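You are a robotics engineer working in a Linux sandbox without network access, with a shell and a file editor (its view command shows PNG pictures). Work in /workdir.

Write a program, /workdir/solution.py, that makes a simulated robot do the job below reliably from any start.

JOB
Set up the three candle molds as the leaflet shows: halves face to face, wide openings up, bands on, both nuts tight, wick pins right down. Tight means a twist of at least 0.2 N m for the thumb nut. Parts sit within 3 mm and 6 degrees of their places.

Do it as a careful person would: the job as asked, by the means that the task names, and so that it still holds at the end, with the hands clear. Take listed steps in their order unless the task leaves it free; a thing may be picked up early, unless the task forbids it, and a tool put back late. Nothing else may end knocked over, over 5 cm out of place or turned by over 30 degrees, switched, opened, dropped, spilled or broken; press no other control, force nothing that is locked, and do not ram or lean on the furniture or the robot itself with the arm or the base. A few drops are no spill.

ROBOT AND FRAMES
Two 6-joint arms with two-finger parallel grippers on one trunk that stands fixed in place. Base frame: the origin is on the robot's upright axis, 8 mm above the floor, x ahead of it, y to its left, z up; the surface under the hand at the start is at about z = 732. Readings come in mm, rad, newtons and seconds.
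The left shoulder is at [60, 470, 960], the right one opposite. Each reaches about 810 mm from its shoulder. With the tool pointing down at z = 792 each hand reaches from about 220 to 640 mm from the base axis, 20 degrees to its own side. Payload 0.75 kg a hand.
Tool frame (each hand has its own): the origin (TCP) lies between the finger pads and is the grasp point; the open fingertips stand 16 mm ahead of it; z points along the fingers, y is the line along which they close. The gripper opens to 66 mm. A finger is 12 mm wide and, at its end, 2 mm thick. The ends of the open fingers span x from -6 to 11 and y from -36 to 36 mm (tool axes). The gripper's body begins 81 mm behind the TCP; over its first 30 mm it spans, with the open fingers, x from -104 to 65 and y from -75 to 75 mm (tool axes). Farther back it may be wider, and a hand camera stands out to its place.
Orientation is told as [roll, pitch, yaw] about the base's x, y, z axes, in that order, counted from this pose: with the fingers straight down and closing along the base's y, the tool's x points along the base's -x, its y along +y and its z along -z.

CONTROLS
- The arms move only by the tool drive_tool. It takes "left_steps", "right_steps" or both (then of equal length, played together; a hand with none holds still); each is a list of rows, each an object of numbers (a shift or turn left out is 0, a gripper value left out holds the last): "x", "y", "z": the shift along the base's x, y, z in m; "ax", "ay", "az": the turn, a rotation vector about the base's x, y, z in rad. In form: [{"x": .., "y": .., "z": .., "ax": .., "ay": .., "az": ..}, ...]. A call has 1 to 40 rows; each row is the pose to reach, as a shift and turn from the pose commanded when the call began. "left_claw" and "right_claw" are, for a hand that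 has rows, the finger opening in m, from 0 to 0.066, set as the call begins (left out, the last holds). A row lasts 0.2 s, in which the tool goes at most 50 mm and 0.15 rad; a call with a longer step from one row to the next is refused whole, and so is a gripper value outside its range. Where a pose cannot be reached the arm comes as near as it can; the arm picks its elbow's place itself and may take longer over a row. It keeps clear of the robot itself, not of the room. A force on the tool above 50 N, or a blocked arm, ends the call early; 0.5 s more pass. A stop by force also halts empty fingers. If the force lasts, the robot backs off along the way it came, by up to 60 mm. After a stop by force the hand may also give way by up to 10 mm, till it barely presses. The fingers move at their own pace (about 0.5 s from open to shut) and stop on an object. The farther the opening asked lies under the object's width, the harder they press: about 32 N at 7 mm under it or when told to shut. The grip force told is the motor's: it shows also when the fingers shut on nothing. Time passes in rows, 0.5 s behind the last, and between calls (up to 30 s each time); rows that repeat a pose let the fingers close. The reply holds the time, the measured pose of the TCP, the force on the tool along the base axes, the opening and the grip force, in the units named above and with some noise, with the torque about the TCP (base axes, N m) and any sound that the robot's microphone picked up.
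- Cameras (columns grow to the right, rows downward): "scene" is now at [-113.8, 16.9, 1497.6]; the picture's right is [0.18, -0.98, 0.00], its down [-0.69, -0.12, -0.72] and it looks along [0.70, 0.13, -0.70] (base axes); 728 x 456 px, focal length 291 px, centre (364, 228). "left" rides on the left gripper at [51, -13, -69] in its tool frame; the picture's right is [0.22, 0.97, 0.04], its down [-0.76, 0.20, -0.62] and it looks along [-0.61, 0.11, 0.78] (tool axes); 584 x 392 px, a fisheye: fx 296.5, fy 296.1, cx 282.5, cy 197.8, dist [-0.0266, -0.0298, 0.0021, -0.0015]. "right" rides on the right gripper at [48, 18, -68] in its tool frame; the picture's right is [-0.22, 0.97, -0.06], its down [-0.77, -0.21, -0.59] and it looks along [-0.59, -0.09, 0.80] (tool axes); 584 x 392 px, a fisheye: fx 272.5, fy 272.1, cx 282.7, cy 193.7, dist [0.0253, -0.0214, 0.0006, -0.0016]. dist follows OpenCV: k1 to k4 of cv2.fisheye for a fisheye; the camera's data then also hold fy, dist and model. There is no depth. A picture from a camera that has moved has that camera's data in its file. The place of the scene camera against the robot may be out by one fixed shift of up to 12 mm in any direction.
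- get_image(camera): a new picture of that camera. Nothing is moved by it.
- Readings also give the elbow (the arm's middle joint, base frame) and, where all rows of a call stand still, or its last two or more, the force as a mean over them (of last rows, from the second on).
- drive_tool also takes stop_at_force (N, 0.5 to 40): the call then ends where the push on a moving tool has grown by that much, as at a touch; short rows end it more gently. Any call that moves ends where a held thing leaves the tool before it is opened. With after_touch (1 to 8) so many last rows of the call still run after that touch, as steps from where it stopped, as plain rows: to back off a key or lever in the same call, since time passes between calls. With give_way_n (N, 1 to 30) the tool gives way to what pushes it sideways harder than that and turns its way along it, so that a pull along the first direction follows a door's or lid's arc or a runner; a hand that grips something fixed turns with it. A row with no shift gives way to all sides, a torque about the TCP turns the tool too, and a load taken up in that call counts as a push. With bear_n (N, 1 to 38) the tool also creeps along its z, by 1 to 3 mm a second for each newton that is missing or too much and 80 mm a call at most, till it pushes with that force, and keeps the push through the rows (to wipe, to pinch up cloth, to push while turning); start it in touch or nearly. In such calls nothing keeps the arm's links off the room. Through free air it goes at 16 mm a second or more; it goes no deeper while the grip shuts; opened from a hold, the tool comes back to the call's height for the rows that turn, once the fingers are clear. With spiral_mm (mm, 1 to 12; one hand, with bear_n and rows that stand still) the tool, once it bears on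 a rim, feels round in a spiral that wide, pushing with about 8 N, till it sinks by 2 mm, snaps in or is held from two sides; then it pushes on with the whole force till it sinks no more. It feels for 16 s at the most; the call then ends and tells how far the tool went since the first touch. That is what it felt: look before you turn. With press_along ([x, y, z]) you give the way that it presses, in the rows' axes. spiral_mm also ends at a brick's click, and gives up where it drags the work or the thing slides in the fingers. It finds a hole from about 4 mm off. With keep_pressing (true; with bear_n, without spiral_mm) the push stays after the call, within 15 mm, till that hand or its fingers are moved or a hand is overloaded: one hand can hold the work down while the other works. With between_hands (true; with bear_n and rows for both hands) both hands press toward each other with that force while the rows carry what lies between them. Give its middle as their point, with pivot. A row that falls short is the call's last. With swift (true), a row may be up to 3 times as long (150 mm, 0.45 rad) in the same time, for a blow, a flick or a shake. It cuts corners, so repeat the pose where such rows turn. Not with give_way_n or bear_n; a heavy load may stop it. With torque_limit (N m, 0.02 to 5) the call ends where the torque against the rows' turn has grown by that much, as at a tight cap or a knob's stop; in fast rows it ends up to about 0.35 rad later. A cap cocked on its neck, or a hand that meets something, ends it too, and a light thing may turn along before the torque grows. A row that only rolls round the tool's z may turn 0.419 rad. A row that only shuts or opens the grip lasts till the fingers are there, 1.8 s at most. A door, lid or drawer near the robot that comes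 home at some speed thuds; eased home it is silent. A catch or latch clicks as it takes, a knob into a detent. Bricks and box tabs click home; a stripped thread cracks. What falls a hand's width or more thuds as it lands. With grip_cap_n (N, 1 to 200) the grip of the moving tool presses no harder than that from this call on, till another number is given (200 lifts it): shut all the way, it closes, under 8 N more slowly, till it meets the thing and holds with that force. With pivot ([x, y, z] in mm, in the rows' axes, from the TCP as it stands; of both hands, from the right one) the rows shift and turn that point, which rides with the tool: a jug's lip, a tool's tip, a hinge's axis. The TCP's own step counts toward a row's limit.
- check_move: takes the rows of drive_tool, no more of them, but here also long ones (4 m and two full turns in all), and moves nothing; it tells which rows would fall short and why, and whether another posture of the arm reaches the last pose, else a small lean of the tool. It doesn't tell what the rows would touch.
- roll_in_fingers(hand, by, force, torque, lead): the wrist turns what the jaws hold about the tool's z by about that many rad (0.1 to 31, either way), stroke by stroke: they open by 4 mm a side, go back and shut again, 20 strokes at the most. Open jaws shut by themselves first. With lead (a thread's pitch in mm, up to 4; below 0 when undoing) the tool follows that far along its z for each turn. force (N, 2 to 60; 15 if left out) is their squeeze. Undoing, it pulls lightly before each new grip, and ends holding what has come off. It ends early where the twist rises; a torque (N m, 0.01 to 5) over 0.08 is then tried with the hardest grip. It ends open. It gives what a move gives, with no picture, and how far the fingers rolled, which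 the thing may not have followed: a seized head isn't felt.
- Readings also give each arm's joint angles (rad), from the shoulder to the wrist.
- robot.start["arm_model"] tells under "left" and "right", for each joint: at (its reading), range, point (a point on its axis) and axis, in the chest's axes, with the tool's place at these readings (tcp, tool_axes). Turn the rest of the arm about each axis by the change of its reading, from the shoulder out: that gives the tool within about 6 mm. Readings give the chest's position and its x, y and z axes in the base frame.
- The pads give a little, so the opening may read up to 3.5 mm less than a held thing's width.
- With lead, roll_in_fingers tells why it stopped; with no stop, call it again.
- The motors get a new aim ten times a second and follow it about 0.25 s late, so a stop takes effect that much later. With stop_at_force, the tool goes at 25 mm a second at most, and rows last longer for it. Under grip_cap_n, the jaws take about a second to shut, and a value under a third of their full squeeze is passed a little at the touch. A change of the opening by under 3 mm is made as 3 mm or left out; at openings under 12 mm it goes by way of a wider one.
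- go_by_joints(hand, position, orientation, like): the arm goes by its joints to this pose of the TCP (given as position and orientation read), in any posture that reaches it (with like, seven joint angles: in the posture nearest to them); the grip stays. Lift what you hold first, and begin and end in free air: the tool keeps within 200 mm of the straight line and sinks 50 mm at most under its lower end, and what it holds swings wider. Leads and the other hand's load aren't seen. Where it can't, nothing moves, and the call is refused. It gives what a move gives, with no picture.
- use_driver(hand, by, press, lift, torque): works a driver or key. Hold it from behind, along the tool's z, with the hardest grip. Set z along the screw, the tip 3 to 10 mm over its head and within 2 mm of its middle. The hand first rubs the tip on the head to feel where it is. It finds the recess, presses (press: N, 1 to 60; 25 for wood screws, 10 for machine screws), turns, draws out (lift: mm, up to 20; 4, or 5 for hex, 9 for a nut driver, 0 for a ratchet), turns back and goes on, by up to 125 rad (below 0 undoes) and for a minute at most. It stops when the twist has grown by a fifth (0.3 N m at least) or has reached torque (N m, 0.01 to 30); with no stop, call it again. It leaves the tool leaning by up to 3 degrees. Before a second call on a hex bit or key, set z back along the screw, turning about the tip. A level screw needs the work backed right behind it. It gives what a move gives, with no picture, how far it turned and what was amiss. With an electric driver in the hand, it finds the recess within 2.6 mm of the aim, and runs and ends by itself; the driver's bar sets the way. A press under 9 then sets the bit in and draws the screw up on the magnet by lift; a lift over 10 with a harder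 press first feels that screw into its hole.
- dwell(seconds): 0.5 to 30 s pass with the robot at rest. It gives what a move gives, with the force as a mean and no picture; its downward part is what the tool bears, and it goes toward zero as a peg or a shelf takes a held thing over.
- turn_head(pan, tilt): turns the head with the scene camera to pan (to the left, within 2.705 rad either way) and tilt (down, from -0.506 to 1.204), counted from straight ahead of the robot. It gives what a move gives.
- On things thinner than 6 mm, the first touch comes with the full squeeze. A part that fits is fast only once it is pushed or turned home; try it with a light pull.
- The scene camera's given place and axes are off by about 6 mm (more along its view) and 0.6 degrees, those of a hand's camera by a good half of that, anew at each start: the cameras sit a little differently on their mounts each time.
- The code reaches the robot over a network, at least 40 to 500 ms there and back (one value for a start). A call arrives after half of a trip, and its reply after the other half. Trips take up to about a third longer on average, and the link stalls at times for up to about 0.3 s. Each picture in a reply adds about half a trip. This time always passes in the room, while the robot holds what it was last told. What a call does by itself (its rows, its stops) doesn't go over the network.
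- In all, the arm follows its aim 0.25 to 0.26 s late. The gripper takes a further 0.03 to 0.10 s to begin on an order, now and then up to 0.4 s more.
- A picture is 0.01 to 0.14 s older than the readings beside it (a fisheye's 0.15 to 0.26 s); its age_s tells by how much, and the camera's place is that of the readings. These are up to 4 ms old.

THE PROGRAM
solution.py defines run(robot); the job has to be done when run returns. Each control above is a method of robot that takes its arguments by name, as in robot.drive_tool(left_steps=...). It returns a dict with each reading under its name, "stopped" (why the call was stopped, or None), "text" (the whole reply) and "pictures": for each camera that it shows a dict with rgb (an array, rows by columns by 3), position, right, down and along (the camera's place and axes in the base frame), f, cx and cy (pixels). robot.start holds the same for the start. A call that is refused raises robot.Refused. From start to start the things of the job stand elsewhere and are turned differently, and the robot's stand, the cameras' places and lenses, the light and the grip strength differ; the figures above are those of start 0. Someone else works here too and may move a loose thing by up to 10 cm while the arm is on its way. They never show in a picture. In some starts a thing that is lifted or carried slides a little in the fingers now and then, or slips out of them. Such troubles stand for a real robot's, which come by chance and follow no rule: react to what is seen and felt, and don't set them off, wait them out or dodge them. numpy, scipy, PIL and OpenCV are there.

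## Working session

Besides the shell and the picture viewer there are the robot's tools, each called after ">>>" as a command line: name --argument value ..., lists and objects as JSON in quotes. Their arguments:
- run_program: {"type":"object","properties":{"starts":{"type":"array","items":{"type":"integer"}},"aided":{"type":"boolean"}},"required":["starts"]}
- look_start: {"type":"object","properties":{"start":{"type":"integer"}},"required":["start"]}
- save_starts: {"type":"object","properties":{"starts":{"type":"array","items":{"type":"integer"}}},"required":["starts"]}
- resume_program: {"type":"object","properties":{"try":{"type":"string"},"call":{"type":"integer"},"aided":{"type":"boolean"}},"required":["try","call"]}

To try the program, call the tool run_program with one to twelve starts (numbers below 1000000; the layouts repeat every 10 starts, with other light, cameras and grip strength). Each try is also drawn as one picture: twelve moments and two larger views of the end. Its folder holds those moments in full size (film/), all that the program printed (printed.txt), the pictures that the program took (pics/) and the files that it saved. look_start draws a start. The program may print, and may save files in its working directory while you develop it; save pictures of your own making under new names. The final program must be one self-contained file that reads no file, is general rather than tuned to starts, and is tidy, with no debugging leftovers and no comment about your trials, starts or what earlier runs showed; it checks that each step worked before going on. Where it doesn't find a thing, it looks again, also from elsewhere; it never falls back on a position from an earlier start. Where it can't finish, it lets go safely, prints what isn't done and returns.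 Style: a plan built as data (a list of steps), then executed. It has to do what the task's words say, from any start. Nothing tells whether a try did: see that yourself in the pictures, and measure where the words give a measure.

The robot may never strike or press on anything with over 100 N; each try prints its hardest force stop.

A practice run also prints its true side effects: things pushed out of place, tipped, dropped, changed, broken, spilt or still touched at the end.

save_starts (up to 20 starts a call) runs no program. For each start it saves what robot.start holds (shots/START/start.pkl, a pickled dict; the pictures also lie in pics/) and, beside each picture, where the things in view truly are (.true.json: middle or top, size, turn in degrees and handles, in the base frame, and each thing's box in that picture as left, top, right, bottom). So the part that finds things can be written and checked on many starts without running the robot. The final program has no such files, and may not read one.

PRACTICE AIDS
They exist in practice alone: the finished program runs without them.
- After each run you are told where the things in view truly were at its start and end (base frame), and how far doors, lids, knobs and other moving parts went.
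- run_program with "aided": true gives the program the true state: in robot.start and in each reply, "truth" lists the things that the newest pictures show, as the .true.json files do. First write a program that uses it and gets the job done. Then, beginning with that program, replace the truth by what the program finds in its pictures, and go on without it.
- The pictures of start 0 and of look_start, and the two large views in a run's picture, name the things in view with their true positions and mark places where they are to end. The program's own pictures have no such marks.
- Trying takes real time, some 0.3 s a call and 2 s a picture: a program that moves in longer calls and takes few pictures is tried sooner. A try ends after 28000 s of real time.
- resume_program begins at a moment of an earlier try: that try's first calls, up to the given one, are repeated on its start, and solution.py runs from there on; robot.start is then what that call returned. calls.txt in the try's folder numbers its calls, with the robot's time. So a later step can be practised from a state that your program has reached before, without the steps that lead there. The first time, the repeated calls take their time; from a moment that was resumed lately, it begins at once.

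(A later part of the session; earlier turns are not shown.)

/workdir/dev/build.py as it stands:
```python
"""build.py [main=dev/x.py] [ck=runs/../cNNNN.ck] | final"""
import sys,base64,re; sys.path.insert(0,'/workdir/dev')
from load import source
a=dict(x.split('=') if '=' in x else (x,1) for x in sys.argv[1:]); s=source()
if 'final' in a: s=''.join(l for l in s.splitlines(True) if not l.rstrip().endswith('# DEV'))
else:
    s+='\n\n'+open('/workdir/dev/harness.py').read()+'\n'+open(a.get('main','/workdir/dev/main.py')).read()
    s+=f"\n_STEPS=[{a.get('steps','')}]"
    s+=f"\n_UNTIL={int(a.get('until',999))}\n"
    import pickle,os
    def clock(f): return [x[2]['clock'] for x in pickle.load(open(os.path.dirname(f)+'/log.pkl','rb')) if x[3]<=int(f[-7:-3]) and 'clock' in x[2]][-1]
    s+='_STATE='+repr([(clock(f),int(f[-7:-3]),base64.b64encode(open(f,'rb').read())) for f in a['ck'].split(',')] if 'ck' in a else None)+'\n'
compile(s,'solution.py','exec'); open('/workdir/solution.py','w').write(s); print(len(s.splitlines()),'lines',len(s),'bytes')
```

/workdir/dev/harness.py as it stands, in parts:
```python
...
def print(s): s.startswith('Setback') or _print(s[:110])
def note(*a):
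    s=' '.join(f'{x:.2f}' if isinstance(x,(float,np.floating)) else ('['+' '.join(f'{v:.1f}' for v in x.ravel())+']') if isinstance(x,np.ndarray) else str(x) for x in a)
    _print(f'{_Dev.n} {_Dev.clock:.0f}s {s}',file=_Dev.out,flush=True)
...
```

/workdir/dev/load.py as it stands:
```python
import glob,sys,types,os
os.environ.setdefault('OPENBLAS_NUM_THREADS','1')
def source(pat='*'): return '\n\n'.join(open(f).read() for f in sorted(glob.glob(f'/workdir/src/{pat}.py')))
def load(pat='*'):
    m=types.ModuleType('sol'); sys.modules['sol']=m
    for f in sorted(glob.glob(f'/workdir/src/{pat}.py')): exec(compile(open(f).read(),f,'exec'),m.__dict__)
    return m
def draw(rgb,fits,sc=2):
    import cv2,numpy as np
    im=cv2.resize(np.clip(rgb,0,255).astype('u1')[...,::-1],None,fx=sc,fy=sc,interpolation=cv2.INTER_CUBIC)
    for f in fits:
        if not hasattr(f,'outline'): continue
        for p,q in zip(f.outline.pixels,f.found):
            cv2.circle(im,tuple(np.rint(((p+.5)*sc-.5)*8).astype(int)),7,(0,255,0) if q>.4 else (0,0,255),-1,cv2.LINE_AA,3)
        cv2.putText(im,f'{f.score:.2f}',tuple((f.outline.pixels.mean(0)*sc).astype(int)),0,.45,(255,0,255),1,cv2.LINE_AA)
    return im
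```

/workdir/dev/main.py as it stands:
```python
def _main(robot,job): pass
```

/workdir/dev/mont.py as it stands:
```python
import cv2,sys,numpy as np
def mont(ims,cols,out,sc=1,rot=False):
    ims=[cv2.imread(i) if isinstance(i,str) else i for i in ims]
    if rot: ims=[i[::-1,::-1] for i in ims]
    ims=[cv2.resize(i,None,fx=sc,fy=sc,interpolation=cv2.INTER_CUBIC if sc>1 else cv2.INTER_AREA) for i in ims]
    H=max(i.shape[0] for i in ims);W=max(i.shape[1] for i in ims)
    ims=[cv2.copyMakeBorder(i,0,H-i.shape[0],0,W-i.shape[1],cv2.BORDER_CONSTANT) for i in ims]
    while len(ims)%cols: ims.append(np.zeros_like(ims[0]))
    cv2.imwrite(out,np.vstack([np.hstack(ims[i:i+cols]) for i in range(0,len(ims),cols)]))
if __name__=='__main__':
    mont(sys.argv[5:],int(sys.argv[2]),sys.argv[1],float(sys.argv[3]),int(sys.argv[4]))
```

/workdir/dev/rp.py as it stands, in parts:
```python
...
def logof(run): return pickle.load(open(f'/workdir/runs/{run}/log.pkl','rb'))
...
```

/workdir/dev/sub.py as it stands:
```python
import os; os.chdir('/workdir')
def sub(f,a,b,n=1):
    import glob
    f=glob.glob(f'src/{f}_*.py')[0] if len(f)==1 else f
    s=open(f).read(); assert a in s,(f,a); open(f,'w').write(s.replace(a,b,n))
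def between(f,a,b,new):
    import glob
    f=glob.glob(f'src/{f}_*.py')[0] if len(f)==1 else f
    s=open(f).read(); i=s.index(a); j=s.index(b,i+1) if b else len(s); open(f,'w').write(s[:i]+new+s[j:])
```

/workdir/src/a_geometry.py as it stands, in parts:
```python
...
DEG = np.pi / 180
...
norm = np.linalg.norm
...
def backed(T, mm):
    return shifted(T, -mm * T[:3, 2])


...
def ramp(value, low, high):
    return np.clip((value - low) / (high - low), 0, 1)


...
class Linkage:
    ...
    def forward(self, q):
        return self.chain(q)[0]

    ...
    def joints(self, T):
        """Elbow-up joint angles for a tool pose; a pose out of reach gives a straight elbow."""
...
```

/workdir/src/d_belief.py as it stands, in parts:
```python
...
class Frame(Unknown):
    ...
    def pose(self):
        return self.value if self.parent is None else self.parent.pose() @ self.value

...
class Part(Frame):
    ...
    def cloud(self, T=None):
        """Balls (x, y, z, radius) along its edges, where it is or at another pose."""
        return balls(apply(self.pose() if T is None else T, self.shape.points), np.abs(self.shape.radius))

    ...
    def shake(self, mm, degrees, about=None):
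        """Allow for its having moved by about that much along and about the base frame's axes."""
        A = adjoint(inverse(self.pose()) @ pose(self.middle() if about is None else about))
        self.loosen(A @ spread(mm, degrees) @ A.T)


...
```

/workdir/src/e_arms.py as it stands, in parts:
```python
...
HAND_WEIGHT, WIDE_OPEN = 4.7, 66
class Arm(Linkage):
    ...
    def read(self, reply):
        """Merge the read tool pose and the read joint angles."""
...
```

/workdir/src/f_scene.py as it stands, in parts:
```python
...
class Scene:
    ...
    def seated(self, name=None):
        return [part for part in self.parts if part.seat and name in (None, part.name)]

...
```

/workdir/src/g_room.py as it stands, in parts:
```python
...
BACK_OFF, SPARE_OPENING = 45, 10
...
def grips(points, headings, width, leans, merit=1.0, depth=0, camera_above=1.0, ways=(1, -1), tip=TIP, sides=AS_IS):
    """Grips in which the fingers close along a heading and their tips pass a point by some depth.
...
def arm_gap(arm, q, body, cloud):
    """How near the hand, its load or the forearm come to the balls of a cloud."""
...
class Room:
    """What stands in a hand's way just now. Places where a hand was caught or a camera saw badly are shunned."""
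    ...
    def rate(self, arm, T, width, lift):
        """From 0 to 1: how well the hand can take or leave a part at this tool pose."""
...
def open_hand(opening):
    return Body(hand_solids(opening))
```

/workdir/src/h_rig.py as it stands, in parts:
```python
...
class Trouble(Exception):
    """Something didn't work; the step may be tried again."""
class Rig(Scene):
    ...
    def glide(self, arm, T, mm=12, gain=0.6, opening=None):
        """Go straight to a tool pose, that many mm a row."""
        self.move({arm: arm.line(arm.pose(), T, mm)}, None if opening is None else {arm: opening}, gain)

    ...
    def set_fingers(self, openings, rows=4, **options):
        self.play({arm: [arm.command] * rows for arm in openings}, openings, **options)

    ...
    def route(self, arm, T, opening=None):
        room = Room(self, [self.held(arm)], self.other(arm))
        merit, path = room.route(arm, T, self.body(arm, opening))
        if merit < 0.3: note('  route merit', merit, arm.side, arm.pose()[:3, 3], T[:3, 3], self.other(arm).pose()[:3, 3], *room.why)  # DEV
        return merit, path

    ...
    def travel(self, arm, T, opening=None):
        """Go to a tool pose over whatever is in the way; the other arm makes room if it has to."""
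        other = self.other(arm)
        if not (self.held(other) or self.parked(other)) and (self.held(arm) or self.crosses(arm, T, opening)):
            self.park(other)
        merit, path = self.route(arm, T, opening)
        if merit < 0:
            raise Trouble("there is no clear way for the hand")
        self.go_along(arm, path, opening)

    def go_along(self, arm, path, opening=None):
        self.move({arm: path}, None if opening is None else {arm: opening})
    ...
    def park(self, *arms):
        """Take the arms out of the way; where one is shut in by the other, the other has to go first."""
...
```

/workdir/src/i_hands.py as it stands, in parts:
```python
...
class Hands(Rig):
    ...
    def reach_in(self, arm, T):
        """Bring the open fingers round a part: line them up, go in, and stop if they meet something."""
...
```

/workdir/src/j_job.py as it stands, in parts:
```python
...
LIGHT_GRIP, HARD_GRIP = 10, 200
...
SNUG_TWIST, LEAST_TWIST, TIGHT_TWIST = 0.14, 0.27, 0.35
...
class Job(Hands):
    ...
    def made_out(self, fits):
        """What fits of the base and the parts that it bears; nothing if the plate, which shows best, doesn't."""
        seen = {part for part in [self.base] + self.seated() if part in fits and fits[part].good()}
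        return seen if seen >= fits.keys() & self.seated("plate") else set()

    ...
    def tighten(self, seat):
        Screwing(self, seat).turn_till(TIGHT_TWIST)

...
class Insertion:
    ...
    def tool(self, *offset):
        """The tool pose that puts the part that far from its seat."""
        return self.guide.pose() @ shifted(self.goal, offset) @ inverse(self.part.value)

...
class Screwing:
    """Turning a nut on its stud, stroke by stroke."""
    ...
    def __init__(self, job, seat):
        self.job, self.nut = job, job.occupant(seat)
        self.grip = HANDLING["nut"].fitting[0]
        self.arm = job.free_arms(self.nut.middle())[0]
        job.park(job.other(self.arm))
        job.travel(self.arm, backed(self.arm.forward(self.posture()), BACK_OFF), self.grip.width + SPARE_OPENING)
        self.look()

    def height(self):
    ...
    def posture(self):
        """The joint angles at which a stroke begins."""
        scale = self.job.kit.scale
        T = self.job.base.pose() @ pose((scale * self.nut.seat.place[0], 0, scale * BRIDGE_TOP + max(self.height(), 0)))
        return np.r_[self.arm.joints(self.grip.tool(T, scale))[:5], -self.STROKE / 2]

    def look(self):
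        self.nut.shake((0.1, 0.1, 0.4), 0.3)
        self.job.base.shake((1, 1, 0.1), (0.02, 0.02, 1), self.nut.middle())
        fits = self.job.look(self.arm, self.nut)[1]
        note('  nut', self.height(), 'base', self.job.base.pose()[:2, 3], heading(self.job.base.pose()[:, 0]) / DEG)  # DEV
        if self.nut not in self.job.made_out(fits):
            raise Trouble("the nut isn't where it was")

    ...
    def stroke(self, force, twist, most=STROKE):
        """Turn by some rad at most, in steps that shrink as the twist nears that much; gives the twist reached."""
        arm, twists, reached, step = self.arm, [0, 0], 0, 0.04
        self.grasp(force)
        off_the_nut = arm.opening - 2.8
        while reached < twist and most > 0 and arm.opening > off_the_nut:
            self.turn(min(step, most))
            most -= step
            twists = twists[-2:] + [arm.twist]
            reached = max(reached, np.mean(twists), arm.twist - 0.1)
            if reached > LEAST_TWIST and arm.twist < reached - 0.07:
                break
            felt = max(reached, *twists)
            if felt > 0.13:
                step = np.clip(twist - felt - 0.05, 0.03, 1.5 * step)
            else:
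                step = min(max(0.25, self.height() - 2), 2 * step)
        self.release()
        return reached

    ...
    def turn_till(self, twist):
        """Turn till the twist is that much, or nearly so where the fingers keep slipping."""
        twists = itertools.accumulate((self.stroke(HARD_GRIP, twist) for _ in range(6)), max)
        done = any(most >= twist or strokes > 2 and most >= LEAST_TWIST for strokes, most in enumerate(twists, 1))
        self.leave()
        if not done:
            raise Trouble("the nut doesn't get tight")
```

```bash
cd /workdir && for r in 043 042; do sed -n '1,/===== 21/p' runs/${r}_start85/trace.txt | grep -v " look " | awk '/turned/{printf "%.2f/%d ", $4,$8*100; o=$10; next}{if(o)print "open " o; o=""; print substr($0,1,130)}' | grep -v '^$'; echo; done; grep "SETBACK\|found\|lost" runs/044_start87/trace.txt | cut -c1-120
```

```text
776 0s ===== 18 tighten the left nut cpu 1
779 1705s   nut 1.27 base [270.1 14.2] -93.15
0.04/2 0.07/7 0.16/4 0.25/8 0.25/6 0.25/3 0.26/3 0.24/9 0.24/6 0.26/3 0.24/4 0.25/7 0.25/8 0.26/10 0.25/6 0.25/4 0.26/9 0.24/10 0.25/8 0.26/8 0.24/9 0.25/8 0.18/10 open 23.2
807 1742s   nut 0.16 base [270.2 14.2] -93.16
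0.03/7 0.08/9 0.16/7 0.25/9 0.25/9 0.25/13 0.24/12 0.25/7 0.25/15 0.15/16 0.15/9 0.14/13 0.13/14 0.17/14 0.16/17 0.13/16 0.13/14 0.13/13 0.14/19 0.11/12 0.11/14 0.11/17 0.13/18 0.12/19 0.11/20 0.10/17 0.13/-5 0.09/3 0.10/12 0.10/22 0.08/17 0.09/18 0.08/20 0.09/23 0.07/22 0.07/26 0.04/21 0.03/28 0.03/27 0.03/27 0.03/30 0.03/30 0.03/23 0.03/25 0.03/30 0.02/26 open 23.4
858 1806s   nut -0.61 base [269.3 14.2] -93.88
860 1816s   settle miss 3.85 attempt 0 [2.4 0.7 -3.2 -1.6 0.8 0.5]
0.02/20 0.07/9 0.12/-11 0.09/-5 0.17/27 0.03/22 0.03/28 0.04/24 0.02/27 0.05/15 0.00/31 0.04/23 0.01/33 0.05/24 0.01/38 0.04/36 0.03/32 open 23.8
881 1839s   nut -0.58 base [275.2 15.5] -93.77
882 1841s ===== 19 tighten the right nut cpu 3
885 1852s   nut -0.30 base [275.2 15.5] -93.77
885 1852s SETBACK the nut isn't where it was
896 1894s   refit base [503.4 489.8 483.8 454.7 442.9 134.7]
901 1922s ===== 19 tighten the right nut cpu 21
904 1932s   nut -0.05 base [249.7 20.5] -105.77
0.02/16 0.09/-10 0.09/-4 0.10/23 0.05/39 0.03/40 0.05/19 open 23.6
916 1947s   nut 0.23 base [254.3 18.9] -108.70
0.01/18 0.07/13 0.10/3 0.12/6 0.24/12 0.25/17 0.13/15 0.13/19 0.10/18 0.12/11 0.10/17 0.12/15 0.13/13 0.10/31 0.03/30 0.03/32 0.05/15 open 23.8
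938 1972s   nut 0.05 base [251.5 24.0] -108.67
938 1972s SETBACK the nut isn't where it was
951 2016s   refit base [-170.3 -174.9 -196.3 -212.7 -266.9 -272.8]
957 2059s SETBACK the base can't be made out
963 2080s   refit base [-109.9 -176.7 -204.5 -217.7 -291.3 -335.5]
973 2139s   refit base [-273.5 -275.2 -307.3 -308.3 -315.3 -322.3]
979 2182s SETBACK the base can't be made out
993 2239s   refit base [-15.1 -41.0 -56.8 -135.0 -147.5 -154.5]
999 2285s SETBACK the base can't be made out
1013 2340s   refit base [-101.0 -149.6 -210.4 -298.6 -304.9 -307.2]
1018 2378s SETBACK the base can't be made out
1023 2394s   refit base [-75.9 -93.3 -122.8 -283.4 -321.0 -336.0]
1031 2441s   refit base [-195.1 -271.0 -275.5 -275.9 -276.6 -277.6]
1036 2475s SETBACK the base can't be made out
1049 2527s   refit base [214.6 165.8 159.5 61.4 28.6 16.8]
1054 2564s SETBACK the base can't be made out
1066 2608s   refit base [104.7 2.0 -123.6 -202.5 -203.2 -217.5]
1072 2649s ===== 19 tighten the right nut cpu 240
1075 2663s   nut 0.10 base [336.9 -79.9] -173.66
0.00/31 0.04/32 0.03/26 0.03/28 0.01/43 0.04/45 open 23.6
1086 2677s   nut 0.08 base [337.2 -80.0] -173.60
1086 2677s SETBACK the nut isn't where it was
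1090 2685s   refit base [435.5 425.4 425.2 191.7 166.4 158.3]
1095 2719s ===== 19 tighten the right nut cpu 261
1098 2732s   nut -0.02 base [337.9 -96.9] 178.88
0.02/19 0.05/28 0.02/33 0.03/38 0.04/39 open 23.6
1108 2745s   nut -0.19 base [337.8 -96.7] 178.96
1109 2748s ===== 20 check that the left nut is still tight cpu 261
1111 2751s   nut -0.05 base [338.3 -97.6] 179.06
0.00/28 0.03/28 0.04/26 0.03/19 open 25.1
1120 2763s   nut -0.43 base [338.2 -97.4] 179.10
0.00/35 0.03/32 0.04/23 0.03/28 0.03/21 open 25.1
1130 2774s   nut -0.52 base [338.2 -97.0] 179.18
0.00/24 0.07/24 0.06/23 0.07/17 0.08/-15 0.05/0 0.06/0 0.05/9 0.05/21 0.06/33 0.02/35 0.03/35 0.03/36 open 23.6
1148 2794s   nut -0.52 base [337.9 -97.4] 179.12
1149 2797s ===== 21 push the left wick pin right down cpu 263

899 0s ===== 18 tighten the left nut cpu 2
902 1901s   nut -1.04 base [282.2 89.7] -114.74
902 1901s SETBACK the nut isn't where it was
909 1921s ===== 18 tighten the left nut cpu 5
912 1931s   nut -1.13 base [281.5 90.0] -114.74
912 1931s SETBACK the nut isn't where it was
919 1951s ===== 18 tighten the left nut cpu 8
922 1960s   nut -1.05 base [282.4 90.1] -114.70
922 1960s SETBACK the nut isn't where it was
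926 1967s   refit base [244.7 241.9 238.8 213.5 195.3 186.7]
931 1996s ===== 18 tighten the left nut cpu 26
934 2005s   nut -0.66 base [248.4 16.8] -114.80
0.02/20 0.06/25 0.05/24 0.04/31 0.02/40 0.03/39 open 24.0
945 2019s   nut -0.74 base [248.7 17.9] -115.12
946 2022s ===== 19 tighten the right nut cpu 26
949 2033s   nut 0.16 base [248.9 18.0] -115.10
0.02/27 0.03/24 0.03/28 0.04/17 0.04/3 0.01/17 0.05/-2 0.04/-2 0.04/1 0.02/2 0.04/9 0.02/12 0.03/18 0.04/17 0.03/21 0.04/23 0.03/18 0.04/21 0.04/16 0.03/18 0.06/-1 open 21.8
975 2063s   nut 0.60 base [248.3 16.8] -115.09
0.02/21 0.07/25 0.05/24 0.05/25 0.04/25 0.05/30 0.04/28 0.03/28 0.02/27 0.04/25 0.02/28 0.03/24 0.03/28 0.03/27 0.02/31 0.04/30 0.02/28 0.03/35 0.03/33 0.03/33 0.03/33 0.03/39 open 24.6
1002 2094s   nut 0.60 base [248.0 16.4] -115.08
1003 2097s ===== 20 check that the left nut is still tight cpu 28
1006 2107s   nut -1.00 base [248.4 15.7] -115.16
1008 2111s   settle miss 3.79 attempt 0 [-0.4 1.5 0.3 -0.5 0.3 3.9]
0.02/20 0.04/30 0.02/36 0.03/39 0.03/38 open 23.6
1017 2121s   nut -1.07 base [248.5 16.3] -115.46
1018 2124s ===== 21 push the left wick pin right down cpu 28

101 283s   found nut [224.2 -113.7 757.1] 0.95 up [-0.0 -0.0 1.0]
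323 871s SETBACK the band has slipped out
332 906s   found band [504.0 -310.6 759.7] 0.88 up [0.1 0.1 1.0]
379 1006s SETBACK the fingers missed the band
410 1088s   lost band [562.1 -173.0 762.5]
413 1102s   found band [558.9 -249.0 762.8] 0.87 up [0.0 -0.0 1.0]
658 1677s SETBACK the nut has slipped out
667 1707s   found nut [397.0 -282.9 753.8] 0.99 up [-0.0 0.0 1.0]
```

```bash
cd /workdir/dev && cat > t_spin.py <<'E'
from rp import *
run,a,b,s=sys.argv[1],int(sys.argv[2]),int(sys.argv[3]),sys.argv[4]
for name,k,r,n in logof(run):
    if a<=n<=b and 'left_position' in r:
        B=[t for t in r.get('truth',[]) if t['name'].endswith('base')]; N=[t for t in r.get('truth',[]) if t['name'].endswith('nut')]
        p=np.array(r[s+'_position']); N=sorted(N,key=lambda t:norm(p-t['centre']))[:1]
        print(n,name[:1],p.round(1).tolist(),round(r[s+'_orientation'][2]/DEG),np.round(r[s+'_ft_force']).astype(int).tolist(),r[s+'_ft_torque'][2],r[s+'_gripper_width'],*[(*map(int,t['centre']),int(t['yaw']),t['tilt']) for t in B+N])
E
python3 t_spin.py 043_start85 861 884 left; python3 t_spin.py 043_start85 906 938 right
```

```text
861 d [281.7, 143.4, 878.3] 91 [-2, 2, 1] 0.02 38.4 (274, 17, 805, -93, 0) (281, 143, 865, 4, 0)
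862 d [281.7, 143.5, 878.3] 91 [-1, 0, 0] 0.05 25.1 (274, 17, 805, -93, 0) (282, 143, 865, 3, 0)
863 d [281.8, 143.4, 878.3] 90 [-2, 1, 1] 0.2 25.1 (274, 17, 805, -93, 0) (282, 143, 865, 3, 0)
864 d [281.9, 143.4, 878.3] 86 [-2, 2, 0] 0.09 25.1 (274, 17, 805, -93, 0) (282, 143, 865, 3, 0)
865 d [282.5, 142.1, 878.2] 80 [-2, 2, 1] -0.11 24.3 (275, 17, 805, -94, 0) (282, 143, 865, 3, 0)
866 d [282.1, 141.2, 878.1] 74 [-1, 1, 1] -0.05 23.6 (275, 17, 805, -94, 0) (282, 143, 865, 3, 0)
867 d [283.5, 142.3, 878.3] 65 [-2, 2, 0] 0.27 23.2 (275, 17, 805, -94, 0) (284, 143, 865, 2, 0)
868 d [283.6, 142.4, 878.3] 63 [-2, 0, 0] 0.22 23.2 (275, 17, 805, -94, 0) (284, 143, 865, 2, 0)
869 d [284.2, 142.7, 878.3] 62 [-2, 2, 0] 0.29 23.4 (274, 18, 805, -95, 0) (285, 144, 865, 1, 0)
870 d [284.7, 142.7, 878.3] 60 [-2, 2, 0] 0.24 23.4 (271, 18, 805, -97, 0) (285, 144, 865, -1, 0)
871 d [285.1, 143.2, 878.2] 58 [-1, 0, 0] 0.27 23.6 (269, 19, 805, -97, 0) (285, 144, 865, -2, 0)
872 d [285.8, 143.1, 878.3] 56 [-1, 2, 2] 0.15 23.6 (264, 20, 805, -100, 0) (286, 144, 865, -5, 0)
873 d [285.8, 143.1, 878.3] 55 [0, 0, 3] 0.31 23.6 (264, 20, 805, -100, 0) (286, 144, 865, -5, 0)
874 d [286.3, 143.1, 878.2] 53 [0, 1, 2] 0.23 23.4 (260, 20, 805, -102, 0) (287, 144, 865, -7, 0)
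875 d [286.3, 143.1, 878.2] 52 [-1, 0, 0] 0.33 23.6 (260, 20, 805, -102, 0) (287, 144, 865, -7, 0)
876 d [286.3, 143.0, 878.2] 49 [0, 0, 2] 0.24 23.6 (256, 22, 805, -104, 0) (287, 144, 865, -9, 0)
877 d [286.3, 143.0, 878.2] 49 [0, -1, 0] 0.38 23.7 (256, 22, 805, -104, 0) (287, 144, 865, -9, 0)
878 d [286.3, 142.9, 878.2] 47 [-1, 0, 0] 0.36 23.8 (255, 22, 805, -105, 0) (287, 144, 865, -9, 0)
879 d [286.2, 142.9, 878.2] 45 [-1, -1, 0] 0.32 23.8 (255, 22, 805, -105, 0) (287, 144, 865, -10, 0)
880 d [286.4, 142.7, 878.0] 45 [1, -2, 0] 0.02 37.9 (255, 22, 805, -105, 0) (287, 144, 865, -10, 0)
882 d [288.6, 143.6, 922.6] 45 [0, 0, -2] -0.01 37.9 (255, 22, 805, -105, 0) (287, 144, 865, -10, 0)
883 d [290.5, 503.5, 1041.8] -2 [3, 0, 0] -0.01 37.9 (255, 22, 805, -105, 0) (287, 144, 865, -10, 0)
884 d [290.5, 503.5, 1041.8] -2 [3, -1, 1] -0.01 37.9 (255, 22, 805, -105, 0) (287, 144, 865, -10, 0)
906 d [213.5, -87.9, 881.5] -144 [1, 0, 1] -0.02 37.9 (255, 22, 805, -105, 0) (222, -100, 865, -2, 0)
907 d [213.4, -87.9, 881.3] -144 [0, 0, 6] -0.01 24.9 (255, 22, 805, -105, 0) (222, -100, 865, -2, 0)
908 d [213.4, -87.9, 881.3] -145 [2, 1, 4] 0.16 24.8 (255, 22, 805, -105, 0) (222, -100, 865, -2, 0)
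909 d [213.7, -87.8, 881.1] -150 [1, 1, 5] -0.1 24.1 (255, 22, 805, -105, 0) (222, -100, 865, -2, 0)
910 d [214.6, -87.4, 881.1] -155 [2, 2, 4] -0.04 23.6 (255, 22, 805, -105, 0) (222, -100, 865, -2, 0)
911 d [214.3, -87.4, 880.9] -160 [1, 1, 1] 0.23 23.2 (255, 22, 805, -105, 0) (222, -100, 865, -2, 0)
912 d [214.1, -87.5, 881.0] -163 [1, 0, 3] 0.39 23.2 (255, 22, 805, -105, 0) (222, -100, 865, -2, 0)
913 d [213.8, -87.3, 880.9] -165 [0, -1, 4] 0.4 23.4 (255, 22, 805, -106, 0) (221, -100, 865, -3, 0)
914 d [213.2, -87.1, 880.7] -168 [1, 1, 8] 0.19 23.6 (260, 21, 805, -108, 0) (220, -100, 865, -5, 0)
915 d [213.0, -87.5, 880.4] -168 [0, 0, 0] 0.0 38.5 (260, 21, 805, -108, 0) (220, -100, 865, -5, 0)
917 d [213.0, -88.5, 879.7] -144 [0, -1, 1] 0.03 38.5 (260, 21, 805, -108, 0) (220, -100, 865, -5, 0)
918 d [211.2, -88.0, 880.2] -143 [-1, -3, 0] 0.01 38.5 (260, 21, 805, -108, 0) (220, -100, 865, -5, 0)
919 d [211.2, -88.1, 880.2] -143 [0, 0, 0] 0.0 25.1 (260, 21, 805, -108, 0) (220, -100, 865, -5, 0)
920 d [211.4, -88.0, 880.2] -144 [-1, -4, 1] 0.18 25.1 (260, 21, 805, -108, 0) (220, -100, 865, -5, 0)
921 d [211.4, -87.9, 880.2] -148 [-1, -2, 1] 0.13 24.8 (260, 21, 805, -108, 0) (220, -100, 865, -5, 0)
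922 d [211.3, -87.9, 880.2] -154 [-1, -1, 1] 0.03 24.4 (260, 21, 805, -108, 0) (220, -100, 865, -5, 0)
923 d [211.9, -87.5, 880.2] -160 [0, -3, 0] 0.06 23.4 (260, 21, 805, -108, 0) (220, -100, 865, -5, 0)
924 d [209.6, -86.8, 880.3] -173 [-1, -1, 1] 0.12 23.2 (273, 15, 805, -116, 0) (218, -99, 865, -13, 0)
925 d [209.2, -86.3, 880.3] 173 [-1, 1, 2] 0.17 23.4 (297, 0, 805, -129, 0) (217, -98, 865, -26, 0)
926 d [209.0, -86.0, 880.0] 165 [0, 0, 1] 0.15 23.6 (308, -10, 805, -136, 0) (217, -98, 865, -33, 0)
927 d [209.1, -85.8, 880.0] 157 [-2, 0, 1] 0.19 23.6 (319, -22, 805, -143, 0) (217, -98, 865, -40, 0)
928 d [209.4, -85.7, 880.0] 151 [-1, 1, 0] 0.18 23.6 (326, -32, 805, -149, 0) (217, -98, 865, -46, 0)
929 d [209.3, -85.6, 880.0] 145 [0, 1, 0] 0.11 23.6 (332, -45, 805, -156, 0) (217, -97, 865, -53, 0)
930 d [209.7, -85.6, 880.0] 139 [0, 0, 1] 0.17 23.6 (337, -56, 805, -161, 0) (218, -97, 865, -58, 0)
931 d [210.2, -85.5, 880.0] 132 [-2, 0, 4] 0.15 23.7 (340, -67, 805, -166, 0) (218, -97, 865, -64, 0)
932 d [210.3, -85.3, 880.1] 124 [0, 0, 1] 0.13 23.8 (343, -79, 805, -172, 0) (218, -96, 865, -69, 0)
933 d [210.6, -85.4, 880.1] 118 [0, -1, 0] 0.31 24.1 (343, -80, 805, -173, 0) (217, -95, 865, -70, 0)
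934 d [210.6, -85.4, 880.1] 117 [-1, 0, 2] 0.3 24.1 (343, -80, 805, -173, 0) (217, -95, 865, -70, 0)
935 d [210.7, -85.5, 880.1] 115 [0, 1, 2] 0.32 24.3 (343, -79, 805, -173, 0) (217, -95, 865, -70, 0)
936 d [210.7, -85.5, 880.1] 112 [0, 0, 2] 0.15 23.8 (343, -79, 805, -173, 0) (217, -94, 865, -70, 0)
937 d [210.8, -86.1, 880.2] 112 [0, 0, 0] -0.04 37.9 (343, -79, 805, -173, 0) (217, -94, 865, -70, 0)
```

```bash
cd /workdir && sed -n '1,/def route/p' src/g_room.py | grep -v '^$' | tail -n +4; grep -n "def plate_shape" -A6 src/b_shapes.py
```

```text
BACK_OFF, SPARE_OPENING = 45, 10
class Body:
    """Solids that move with the tool."""
    def __init__(self, solids):
        self.planes = np.vstack([solid.planes for solid in solids])
        self.starts = np.cumsum([0] + [len(solid.planes) for solid in solids[:-1]])
        self.corners = np.vstack([solid.corners for solid in solids])
        self.low, self.high = self.corners.min(0), self.corners.max(0)
    def gap(self, T, cloud):
        points, reach = apply(inverse(T), cloud[:, :3]), cloud[:, 3:] + 40
        near = ((points > self.low - reach) & (points < self.high + reach)).all(1)
        distances = np.maximum.reduceat(self.planes[:, :3] @ points[near].T + self.planes[:, 3:], self.starts)
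        return (distances - cloud[near, 3]).min(initial=40)
    def lowest(self, T):
        return (self.corners @ T[2, :3]).min() + T[2, 3]
PALM = Body(HAND_BODY)
class Grip:
    """A way to hold a part: the tool is turned by R in the part's frame, with its point tip at the part's point."""
    def __init__(self, point, R, tip, width, merit):
        self.point, self.R, self.reach, self.width, self.merit = np.array(point, float), R, R @ tip, width, merit
    def tool(self, T, scale, nearly=4 * DEG):
        """The tool's pose for a part at T; a part that seems nearly level is taken as level."""
        up = T[:3, :3] @ np.round(T[2, :3])
        R = (rot(np.cross(up, Z)) if angle(up, Z) < nearly else np.eye(3)) @ T[:3, :3]
        return pose(apply(T, scale * self.point) - R @ self.reach, R @ self.R)
def grips(points, headings, width, leans, merit=1.0, depth=0, camera_above=1.0, ways=(1, -1), tip=TIP, sides=AS_IS):
    """Grips in which the fingers close along a heading and their tips pass a point by some depth.
    They lean either way, with the camera on either side, and count less the farther they are from the first lean.
    """
    both_ways = sorted({way * lean for lean in leans for way in ways})
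    return [Grip(point, side @ rot((across - 90) * DEG * Z) @ rot(lean * DEG * Y) @ TOOL_DOWN @ rot(roll * DEG * Z),
                 tip - depth * Z, width,
                 merit * (1 - abs(abs(lean) - leans[0]) / 200) * (camera_above if lean * (roll - 90) < 0 else 1))
            for side, point, across, lean, roll in itertools.product(sides, points, headings, both_ways, (0, 180))]
# fitting: grips in which a part can be put in its place; others: grips that only do for moving it;
# alike: turns that leave it the same; lift: how far it is first raised; keys: the points that have to line up;
# play: how far (mm, degrees) it may lie from the middle of its seat.
Handling = namedtuple("Handling", "fitting others alike lift keys play")
HANDLING = {
    "half": Handling(
        grips([(0, 0, 70)], [0], 42, (25, 32, 15, 40, 0), camera_above=0.8, ways=[-1])
        + grips([(-16, 0, 70), (16, 0, 70)], [90], 19, (0, 15, 30), 0.6),
        grips([(0, 0, 70)], [0], 42, (25, 32, 15, 40), camera_above=0.8, ways=[1])
        + grips([(0, 0, 72)], [0], 42, (55, 68, 80), 0.9, depth=5)
        + grips([(0, 0, 72)], [-24, 24], 46, (55, 68, 80), 0.6, depth=12)
        + grips([(0, 0, 72)], [-45, 45], 43, (68, 55, 80), 0.4, depth=18)
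        + grips([(-16, 0, 72), (16, 0, 72)], [90], 19, (45, 55, 68, 80), 0.7)
        + grips([(-16, 0, 76), (16, 0, 76)], [78, 102], 20, (35, 50), 0.5)
        + grips([(0, 0, 45), (0, 0, 15)], [0], 42, (90, 65, 120, 150), 0.4, depth=5)
        + grips([(-16, 0, 15), (16, 0, 15)], [90], 19, (90, 65, 120, 150), 0.3),
        AS_IS, 40, [(-21, 0, 0), (21, 0, 0)], ((0.5, 0.4, 0.3), (0.5, 0.4, 0.7))),
    "band": Handling(
        grips([(0, 0, 4)], [90], 45.8, (0, 12, 24, 33)) + grips([(0, 0, 4)], [0], 49.6, (0, 12, 24, 33)),
        grips([(0, -21.4, 4), (0, 21.4, 4)], [90], 3, (0, 20, 35), 0.5)
        + grips([(-23.3, 0, 4), (23.3, 0, 4)], [0], 3, (0, 20, 35), 0.5)
        + grips([(0, 0, 7)], [90], 45.8, (40, 46), 0.4) + grips([(0, 0, 7)], [0], 49.6, (40, 46), 0.4),
        turns(Z, 0, 180), 30, [(-21, 0, 0), (21, 0, 0)], ((0.9, 0.8, 0.4), 1)),
    "plate": Handling(
        grips([(0, 0, -4)], [90], 52, (0, 10, 20, 28, 35)) + grips([(0, 0, 1.5)], [90], 52, (0, 10, 20, 28, 35), 0.7),
        grips([(-45, 0, 1.5), (45, 0, 1.5)], [90], 52, (0, 20, 35), 0.2),
        turns(Z, 0, 180), 30, [(x, 0, 0) for x in STUDS], (0.4, (0.4, 0.1, 0.15))),
    "bridge": Handling(
        grips([(0, 0, 10)], [90], 16, (0, 10, 20, 28, 35)),
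        grips([(-45, 0, 10), (45, 0, 10)], [90], 16, (0, 20, 35), 0.2)
        + grips([(-95, 0, 8), (95, 0, 8)], [90], 16, (0, 20, 35), 0.06)
        + grips([(-60, 0, 20), (60, 0, 20)], [90], 14, (20, 0, 35), 0.3, depth=4, sides=turns(X, 90, -90, 180)),
        turns(Z, 0, 180), 30, [(x, 0, 0) for x in STUDS], (0.4, (0.4, 0.1, 0.15))),
    "nut": Handling(
        grips([(0, 0, 4.5)], [90], 28, [0], tip=TIP * Z)[:1],
        grips([(0, 0, 6)], [90], 28, (15, 28, 36), 0.9, ways=[1])
        + grips([(0, 0, 8.5)], [90], 28, (45, 50, 135, 130, 180), 0.5, ways=[1]),
        turns(Z, *range(0, 360, 30)), 30, [(0, 0, 0)], (0.3, 1)),
    "pin": Handling(
        grips([(0, 0, 129)], [90], 15, (15, 30, 45, 60, 75), depth=4, ways=[1]),
        grips([(0, 0, 130)], [90], 15, (90, 115), 0.4, depth=4, ways=[1])
        + grips([(0, 0, 100), (0, 0, 65)], [90], 3, (90, 65, 115), 0.1, depth=4, ways=[1])
        + grips([(0, 0, 30)], [90], 3, (90, 65, 115), 0.05, depth=3, ways=[1]),
        turns(Z, *range(0, 360, 15)), 45, [(0, 0, 0)], (0.5, 0.4)),
}
@lru_cache(None)
def odd_grips(name):
    """Makeshift grips for a part that lies badly: the usual ones, swung, askew and shifted at random."""
    handling, shape, found = HANDLING[name], KINDS[name].shape.scaled(), []
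    cloud = balls(shape.points, np.abs(shape.radius))
    for usual in chance.choice(handling.fitting + handling.others, 6000 // len(handling.alike)):
        askew, shift = chance.normal(0, (8 * DEG, 0, 5 * DEG)), chance.uniform(-3, 3, 3) * (1, 0, 1)
        R = usual.R @ rot(chance.normal(0, 25 * DEG) * Y) @ rot(askew)
        grip = Grip(usual.point, R, usual.reach @ usual.R + shift * min(1, usual.width / 20), usual.width,
                    min(usual.merit, 0.2) / (1 + 5 * norm(askew)))
        if open_hand(round(min(grip.width + SPARE_OPENING, WIDE_OPEN))).gap(grip.tool(np.eye(4), 1), cloud) > 1.5:
            found.append(grip)
    return found
def arm_gap(arm, q, body, cloud):
    """How near the hand, its load or the forearm come to the balls of a cloud."""
    T, places, _ = arm.chain(q)
    along = unit(places[3] - places[2])
    beside = cloud[:, :3] - places[2]
    beside -= np.outer(np.clip(beside @ along, 0, arm.fore), along)
    return min(body.gap(T, cloud), (norm(beside, axis=1) - cloud[:, 3]).min() - 45)
class Room:
    """What stands in a hand's way just now. Places where a hand was caught or a camera saw badly are shunned."""
    def __init__(self, scene, without=(), arm=None):
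        self.table, self.walls = scene.kit.table, [TRUNK, SLAB] + scene.walls
        self.snags, self.poor_views = scene.snags, scene.poor_views
        parts = [part for part in scene.parts if part not in without and part.trust > 0]
        self.cloud = np.vstack([SLAB_EDGE, scene.pin_block] + [part.cloud() for part in parts]
                               + ([] if arm is None else [arm.cloud()]))
    def gap(self, arm, q, body):
        T = arm.forward(q)
        return min(arm_gap(arm, q, body, self.cloud), arm.own_gap(q, body), PALM.lowest(T) - self.table - 3,
                   *(wall.distance(apply(T, body.corners)).min() for wall in self.walls))
    def rate(self, arm, T, width, lift):
        """From 0 to 1: how well the hand can take or leave a part at this tool pose."""
        body = open_hand(round(min(width + SPARE_OPENING, WIDE_OPEN)))
        if body.lowest(T) < self.table - 3 or arm.slack(arm.joints(T)) < 0:
            return 0
        poses = [backed(T, BACK_OFF), backed(T, BACK_OFF / 2), T] + [shifted(T, h * lift * Z) for h in (0.3, 0.6, 1)]
        path = [arm.joints(P) for P in poses]
        slack = arm.path_slack(path)
        if slack < 0:
            return 0
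        gap = min(self.gap(arm, q, body) for q in path)
        snags = sum(norm(log(inverse(snag) @ T) / np.repeat((20, 0.5), 3)) < 1 for snag in self.snags)
        return (ramp(gap, 0, 8) * (0.1 + 0.9 * ramp(slack, 0, 0.25)) * 0.3 ** snags
                * (0.3 + 0.7 * ramp(PALM.lowest(T) - self.table, 12, 25)))
    def way_up(self, arm, T, body, back, level):
        """The postures from a tool pose, first back along the fingers and then up to a level over the table."""
        P = backed(T, back)
        path = [arm.joints(T), *arm.line(T, P) * (back > 0),
                *arm.line(P, arm.raised(P, self.table + level - body.lowest(P)))]
        return [path[0], *np.unwrap(path, axis=0)[1:].clip(*arm.limits.T)]
    def route(self, arm, T, body):
141:def plate_shape():
142-    shape = Shape(WHITE, 5)
143-    shape.box((-150, -26, 0), (150, 26, 8))
144-    shape.step = 2.5
145-    for x in SOCKETS + STUDS:
146-        shape.rim((x, 0, 8), 4.4 if x in STUDS else 10.5, 1, -1, HOLLOW)
147-    return shape
```

```bash
cd /workdir && python3 - <<'E'
import sys; sys.path.insert(0,'dev')
from sub import sub,between
sub('h','''            self.park(other)
        merit, path = self.route(arm, T, opening)
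        if merit < 0:''','''            self.park(other)
        self.go_past(arm, T, opening)

    def go_past(self, arm, T, opening):
        """Go to a tool pose while the other arm stays where it is."""
        merit, path = self.route(arm, T, opening)
        if merit < 0:''')
sub('j','''        job.park(job.other(self.arm))
        job.travel(self.arm, backed(self.arm.forward(self.posture()), BACK_OFF), self.grip.width + SPARE_OPENING)
        self.look()
''','''        self.place_other_hand(job.other(self.arm))
        job.go_past(self.arm, backed(self.arm.forward(self.posture()), BACK_OFF), self.grip.width + SPARE_OPENING)
        self.look()

    def place_other_hand(self, arm):
        self.job.park(arm)
''')
sub('j','Screwing(self, seat).turn_till(TIGHT_TWIST)','Tightening(self, seat).turn_till(TIGHT_TWIST)')
sub('j','arm, twists, reached, step = self.arm, [0, 0], 0, 0.04','arm, twists, reached, felt, step = self.arm, [0, 0], 0, 0, 0.04')
sub('j','felt = max(reached, *twists)','felt = max(reached, *twists, felt - 0.015)')
s=open('src/j_job.py').read()
s+='''

class Tightening(Screwing):
    """Screwing while the other hand holds the plate's far end, as the base may otherwise turn along."""

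    def place_other_hand(self, arm):
        job, scale, plate = self.job, self.job.kit.scale, self.job.seated("plate")[0]
        swept = np.vstack([self.arm.cloud(np.r_[self.posture()[:5], roll]) for roll in np.arange(-3, 3, 0.5)])
        room, ratings = Room(job, [plate]), {}
        for grip in grips([(-self.nut.seat.place[0], 0, -3)], [90], 52, (30, 20, 40, 50, 10)):
            T = grip.tool(plate.pose(), scale)
            gap = arm_gap(arm, arm.joints(T), open_hand(WIDE_OPEN), swept)
            ratings[grip] = grip.merit * room.rate(arm, T, grip.width * scale, 0) * ramp(gap, 15, 40)
        grip = max(ratings, key=ratings.get)
        note('  steady', ratings[grip], grip.tool(plate.pose(), scale)[:3, 2] * 10)  # DEV
        if ratings[grip] == 0:
            raise Trouble("the plate's end can't be reached")
        job.travel(arm, backed(grip.tool(plate.pose(), scale), BACK_OFF), WIDE_OPEN)
        job.base.shake((1, 1, 0.1), (0.02, 0.02, 1))
        if plate not in job.made_out(job.look(arm, plate)[1]):
            raise Trouble("the plate isn't where it was")
        job.reach_in(arm, grip.tool(plate.pose(), scale))
        job.set_fingers({arm: 0}, 7, grip_cap_n=LIGHT_GRIP)
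        note('  width', arm.opening, 'of', grip.width * scale)  # DEV
        if abs(arm.opening + 1 - grip.width * scale) > 6:
            raise Trouble("the fingers missed the plate")

    def leave(self):
        other = self.job.other(self.arm)
        self.job.set_fingers({other: WIDE_OPEN}, grip_cap_n=HARD_GRIP)
        self.job.glide(other, backed(other.pose(), BACK_OFF), 8)
        super().leave()
'''
open('src/j_job.py','w').write(s)
E
for r in 041_start85 044_start87 041_start84 037_start73; do grep -m1 "===== 18" runs/$r/trace.txt; done
python3 dev/build.py until=22 ck=runs/041_start85/c0776.ck,runs/041_start84/c$(printf %04d $(grep -m1 "===== 18" runs/041_start84/trace.txt | cut -d' ' -f1)).ck
```

```text
776 1697s ===== 18 tighten the left nut cpu 136
842 2051s ===== 18 tighten the left nut cpu 159
872 1988s ===== 18 tighten the left nut cpu 146
732 1712s ===== 18 tighten the left nut cpu 177
2820 lines 944803 bytes
```

>>> resume_program --try "041_start85" --call 776 --aided true

```text
start 85: the program ran to its end; ended at 2047 s after 196 calls; force stops 0; side effects: none; picture: runs/045_start85/film.png
truly, at the start (base frame, mm): mold base middle [546.0, 67.0, 805.0], turned -93.0 degrees; mold half middle [325.0, 392.0, 778.0], turned -158.0 degrees; mold half middle [449.0, 591.0, 778.0], turned -2.0 degrees; mold half middle [359.0, 243.0, 778.0], turned -175.0 degrees; mold half middle [566.0, 446.0, 785.0], turned -61.0 degrees; mold half middle [639.0, 79.0, 778.0], turned -146.0 degrees; mold half middle [433.0, 278.0, 778.0], turned 176.0 degrees; mold band middle [538.0, -162.0, 749.0], turned 104.0 degrees; wick pin middle [590.0, -187.0, 807.0], turned -94.0 degrees; mold band middle [534.0, -257.0, 749.0], turned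 76.0 degrees; wick pin middle [585.0, -243.0, 807.0], turned -94.0 degrees; mold band middle [577.0, -358.0, 747.0], turned 112.0 degrees; wick pin middle [581.0, -299.0, 807.0], turned -94.0 degrees; pouring plate middle [462.0, 56.0, 761.0], turned -91.0 degrees; pin bridge middle [317.0, 20.0, 748.0], turned -85.0 degrees; thumb nut middle [427.0, -181.0, 742.0], turned -109.0 degrees
truly, at the end (base frame, mm): mold base middle [277.0, 17.0, 805.0], turned -94.0 degrees; mold half middle [267.0, 18.0, 785.0], turned 86.0 degrees; mold half middle [272.0, 97.0, 785.0], turned 87.0 degrees; mold half middle [262.0, -62.0, 785.0], turned 87.0 degrees; mold half middle [293.0, 96.0, 785.0], turned -94.0 degrees; mold band middle [273.0, -62.0, 811.0], turned 87.0 degrees; wick pin middle [590.0, -187.0, 807.0], turned -95.0 degrees; mold band middle [278.0, 17.0, 811.0], turned -94.0 degrees; wick pin middle [585.0, -243.0, 807.0], turned -95.0 degrees; mold band middle [282.0, 96.0, 811.0], turned 86.0 degrees; wick pin middle [284.0, 97.0, 809.0], turned 63.0 degrees; pouring plate middle [278.0, 17.0, 831.0], turned -93.0 degrees; pin bridge middle [278.0, 17.0, 847.0], turned 86.0 degrees; thumb nut middle [285.0, 143.0, 865.0], turned -73.0 degrees; thumb nut middle [270.0, -109.0, 865.0], turned -6.0 degrees; plate rest middle [436.0, 73.0, 746.0], turned -91.0 degrees
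```

```bash
cd /workdir && cat > dev/tight.sh <<'E'
sed -n '/===== 18/,/===== 21/p' /workdir/runs/$1/trace.txt | grep -v " look .*nut" | awk '/turned/{printf "%.2f/%d ", $4,$8*100; o=$10; next}{if(o)print "open " o; o=""; print substr($0,1,130)}' | grep -v '^$'
E
sh dev/tight.sh 045_start85
```

```text
776 0s ===== 18 tighten the left nut cpu 1
776 0s   steady 0.98 [0.3 5.0 -8.7]
780 1706s   width 48.60 of 48.67
782 1710s   nut 1.29 base [269.4 14.5] -93.45
0.04/5 0.07/3 0.17/2 0.24/0 0.25/4 0.25/1 0.25/3 0.24/5 0.25/5 0.27/6 0.25/1 0.25/1 0.25/0 0.25/4 0.24/0 0.25/1 0.25/1 0.25/3 0.25/3 0.25/0 0.25/3 0.25/3 0.16/6 open 23.2
810 1747s   nut 0.48 base [270.4 14.5] -93.37
0.04/6 0.07/5 0.16/2 0.25/2 0.25/4 0.26/0 0.25/7 0.25/4 0.25/6 0.25/4 0.24/3 0.25/5 0.26/8 0.25/11 0.25/7 0.25/3 0.25/3 0.25/8 0.25/13 0.25/16 0.14/16 0.14/19 0.10/22 0.09/26 0.04/24 0.04/22 0.04/21 0.05/22 0.03/25 open 25.1
844 1795s   nut -0.35 base [271.0 14.4] -93.59
0.04/1 0.06/12 0.15/27 0.03/26 0.03/23 0.03/28 0.03/26 0.03/26 0.03/27 0.04/30 0.03/30 0.03/30 0.04/32 0.03/28 0.03/31 0.04/34 0.03/35 0.03/31 0.03/32 0.03/35 0.03/34 0.03/35 0.04/28 0.02/36 0.04/36 0.02/33 open 23.6
875 1836s   nut -0.46 base [272.0 14.6] -94.45
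878 1842s ===== 19 tighten the right nut cpu 4
878 1842s   steady 1.00 [-0.4 -5.0 -8.7]
880 1848s   look left *plate:0.99/1 base:0.98/0
883 1856s   width 48.60 of 48.67
885 1861s   nut 0.36 base [272.5 14.8] -94.00
0.01/28 0.02/32 0.03/34 0.03/35 0.02/31 0.03/30 0.03/34 0.03/33 0.03/34 0.03/37 0.03/34 open 23.4
901 1881s   nut 0.42 base [271.9 15.0] -93.88
904 1887s ===== 20 check that the left nut is still tight cpu 5
904 1887s   steady 0.95 [0.2 3.4 -9.4]
907 1898s   look right *plate:1.00/1
909 1904s   width 48.60 of 48.67
911 1911s   nut -0.22 base [272.1 14.8] -93.84
0.02/13 0.07/26 0.02/34 0.04/33 0.01/35 0.04/36 0.02/37 open 23.4
923 1926s   nut -0.60 base [272.9 15.1] -94.05
926 1933s ===== 21 push the left wick pin right down cpu 7
```

```bash
cd /workdir && rm -rf old/src_045 && cp -r src old/src_045 && python3 dev/build.py
```

```text
2820 lines 141636 bytes
```

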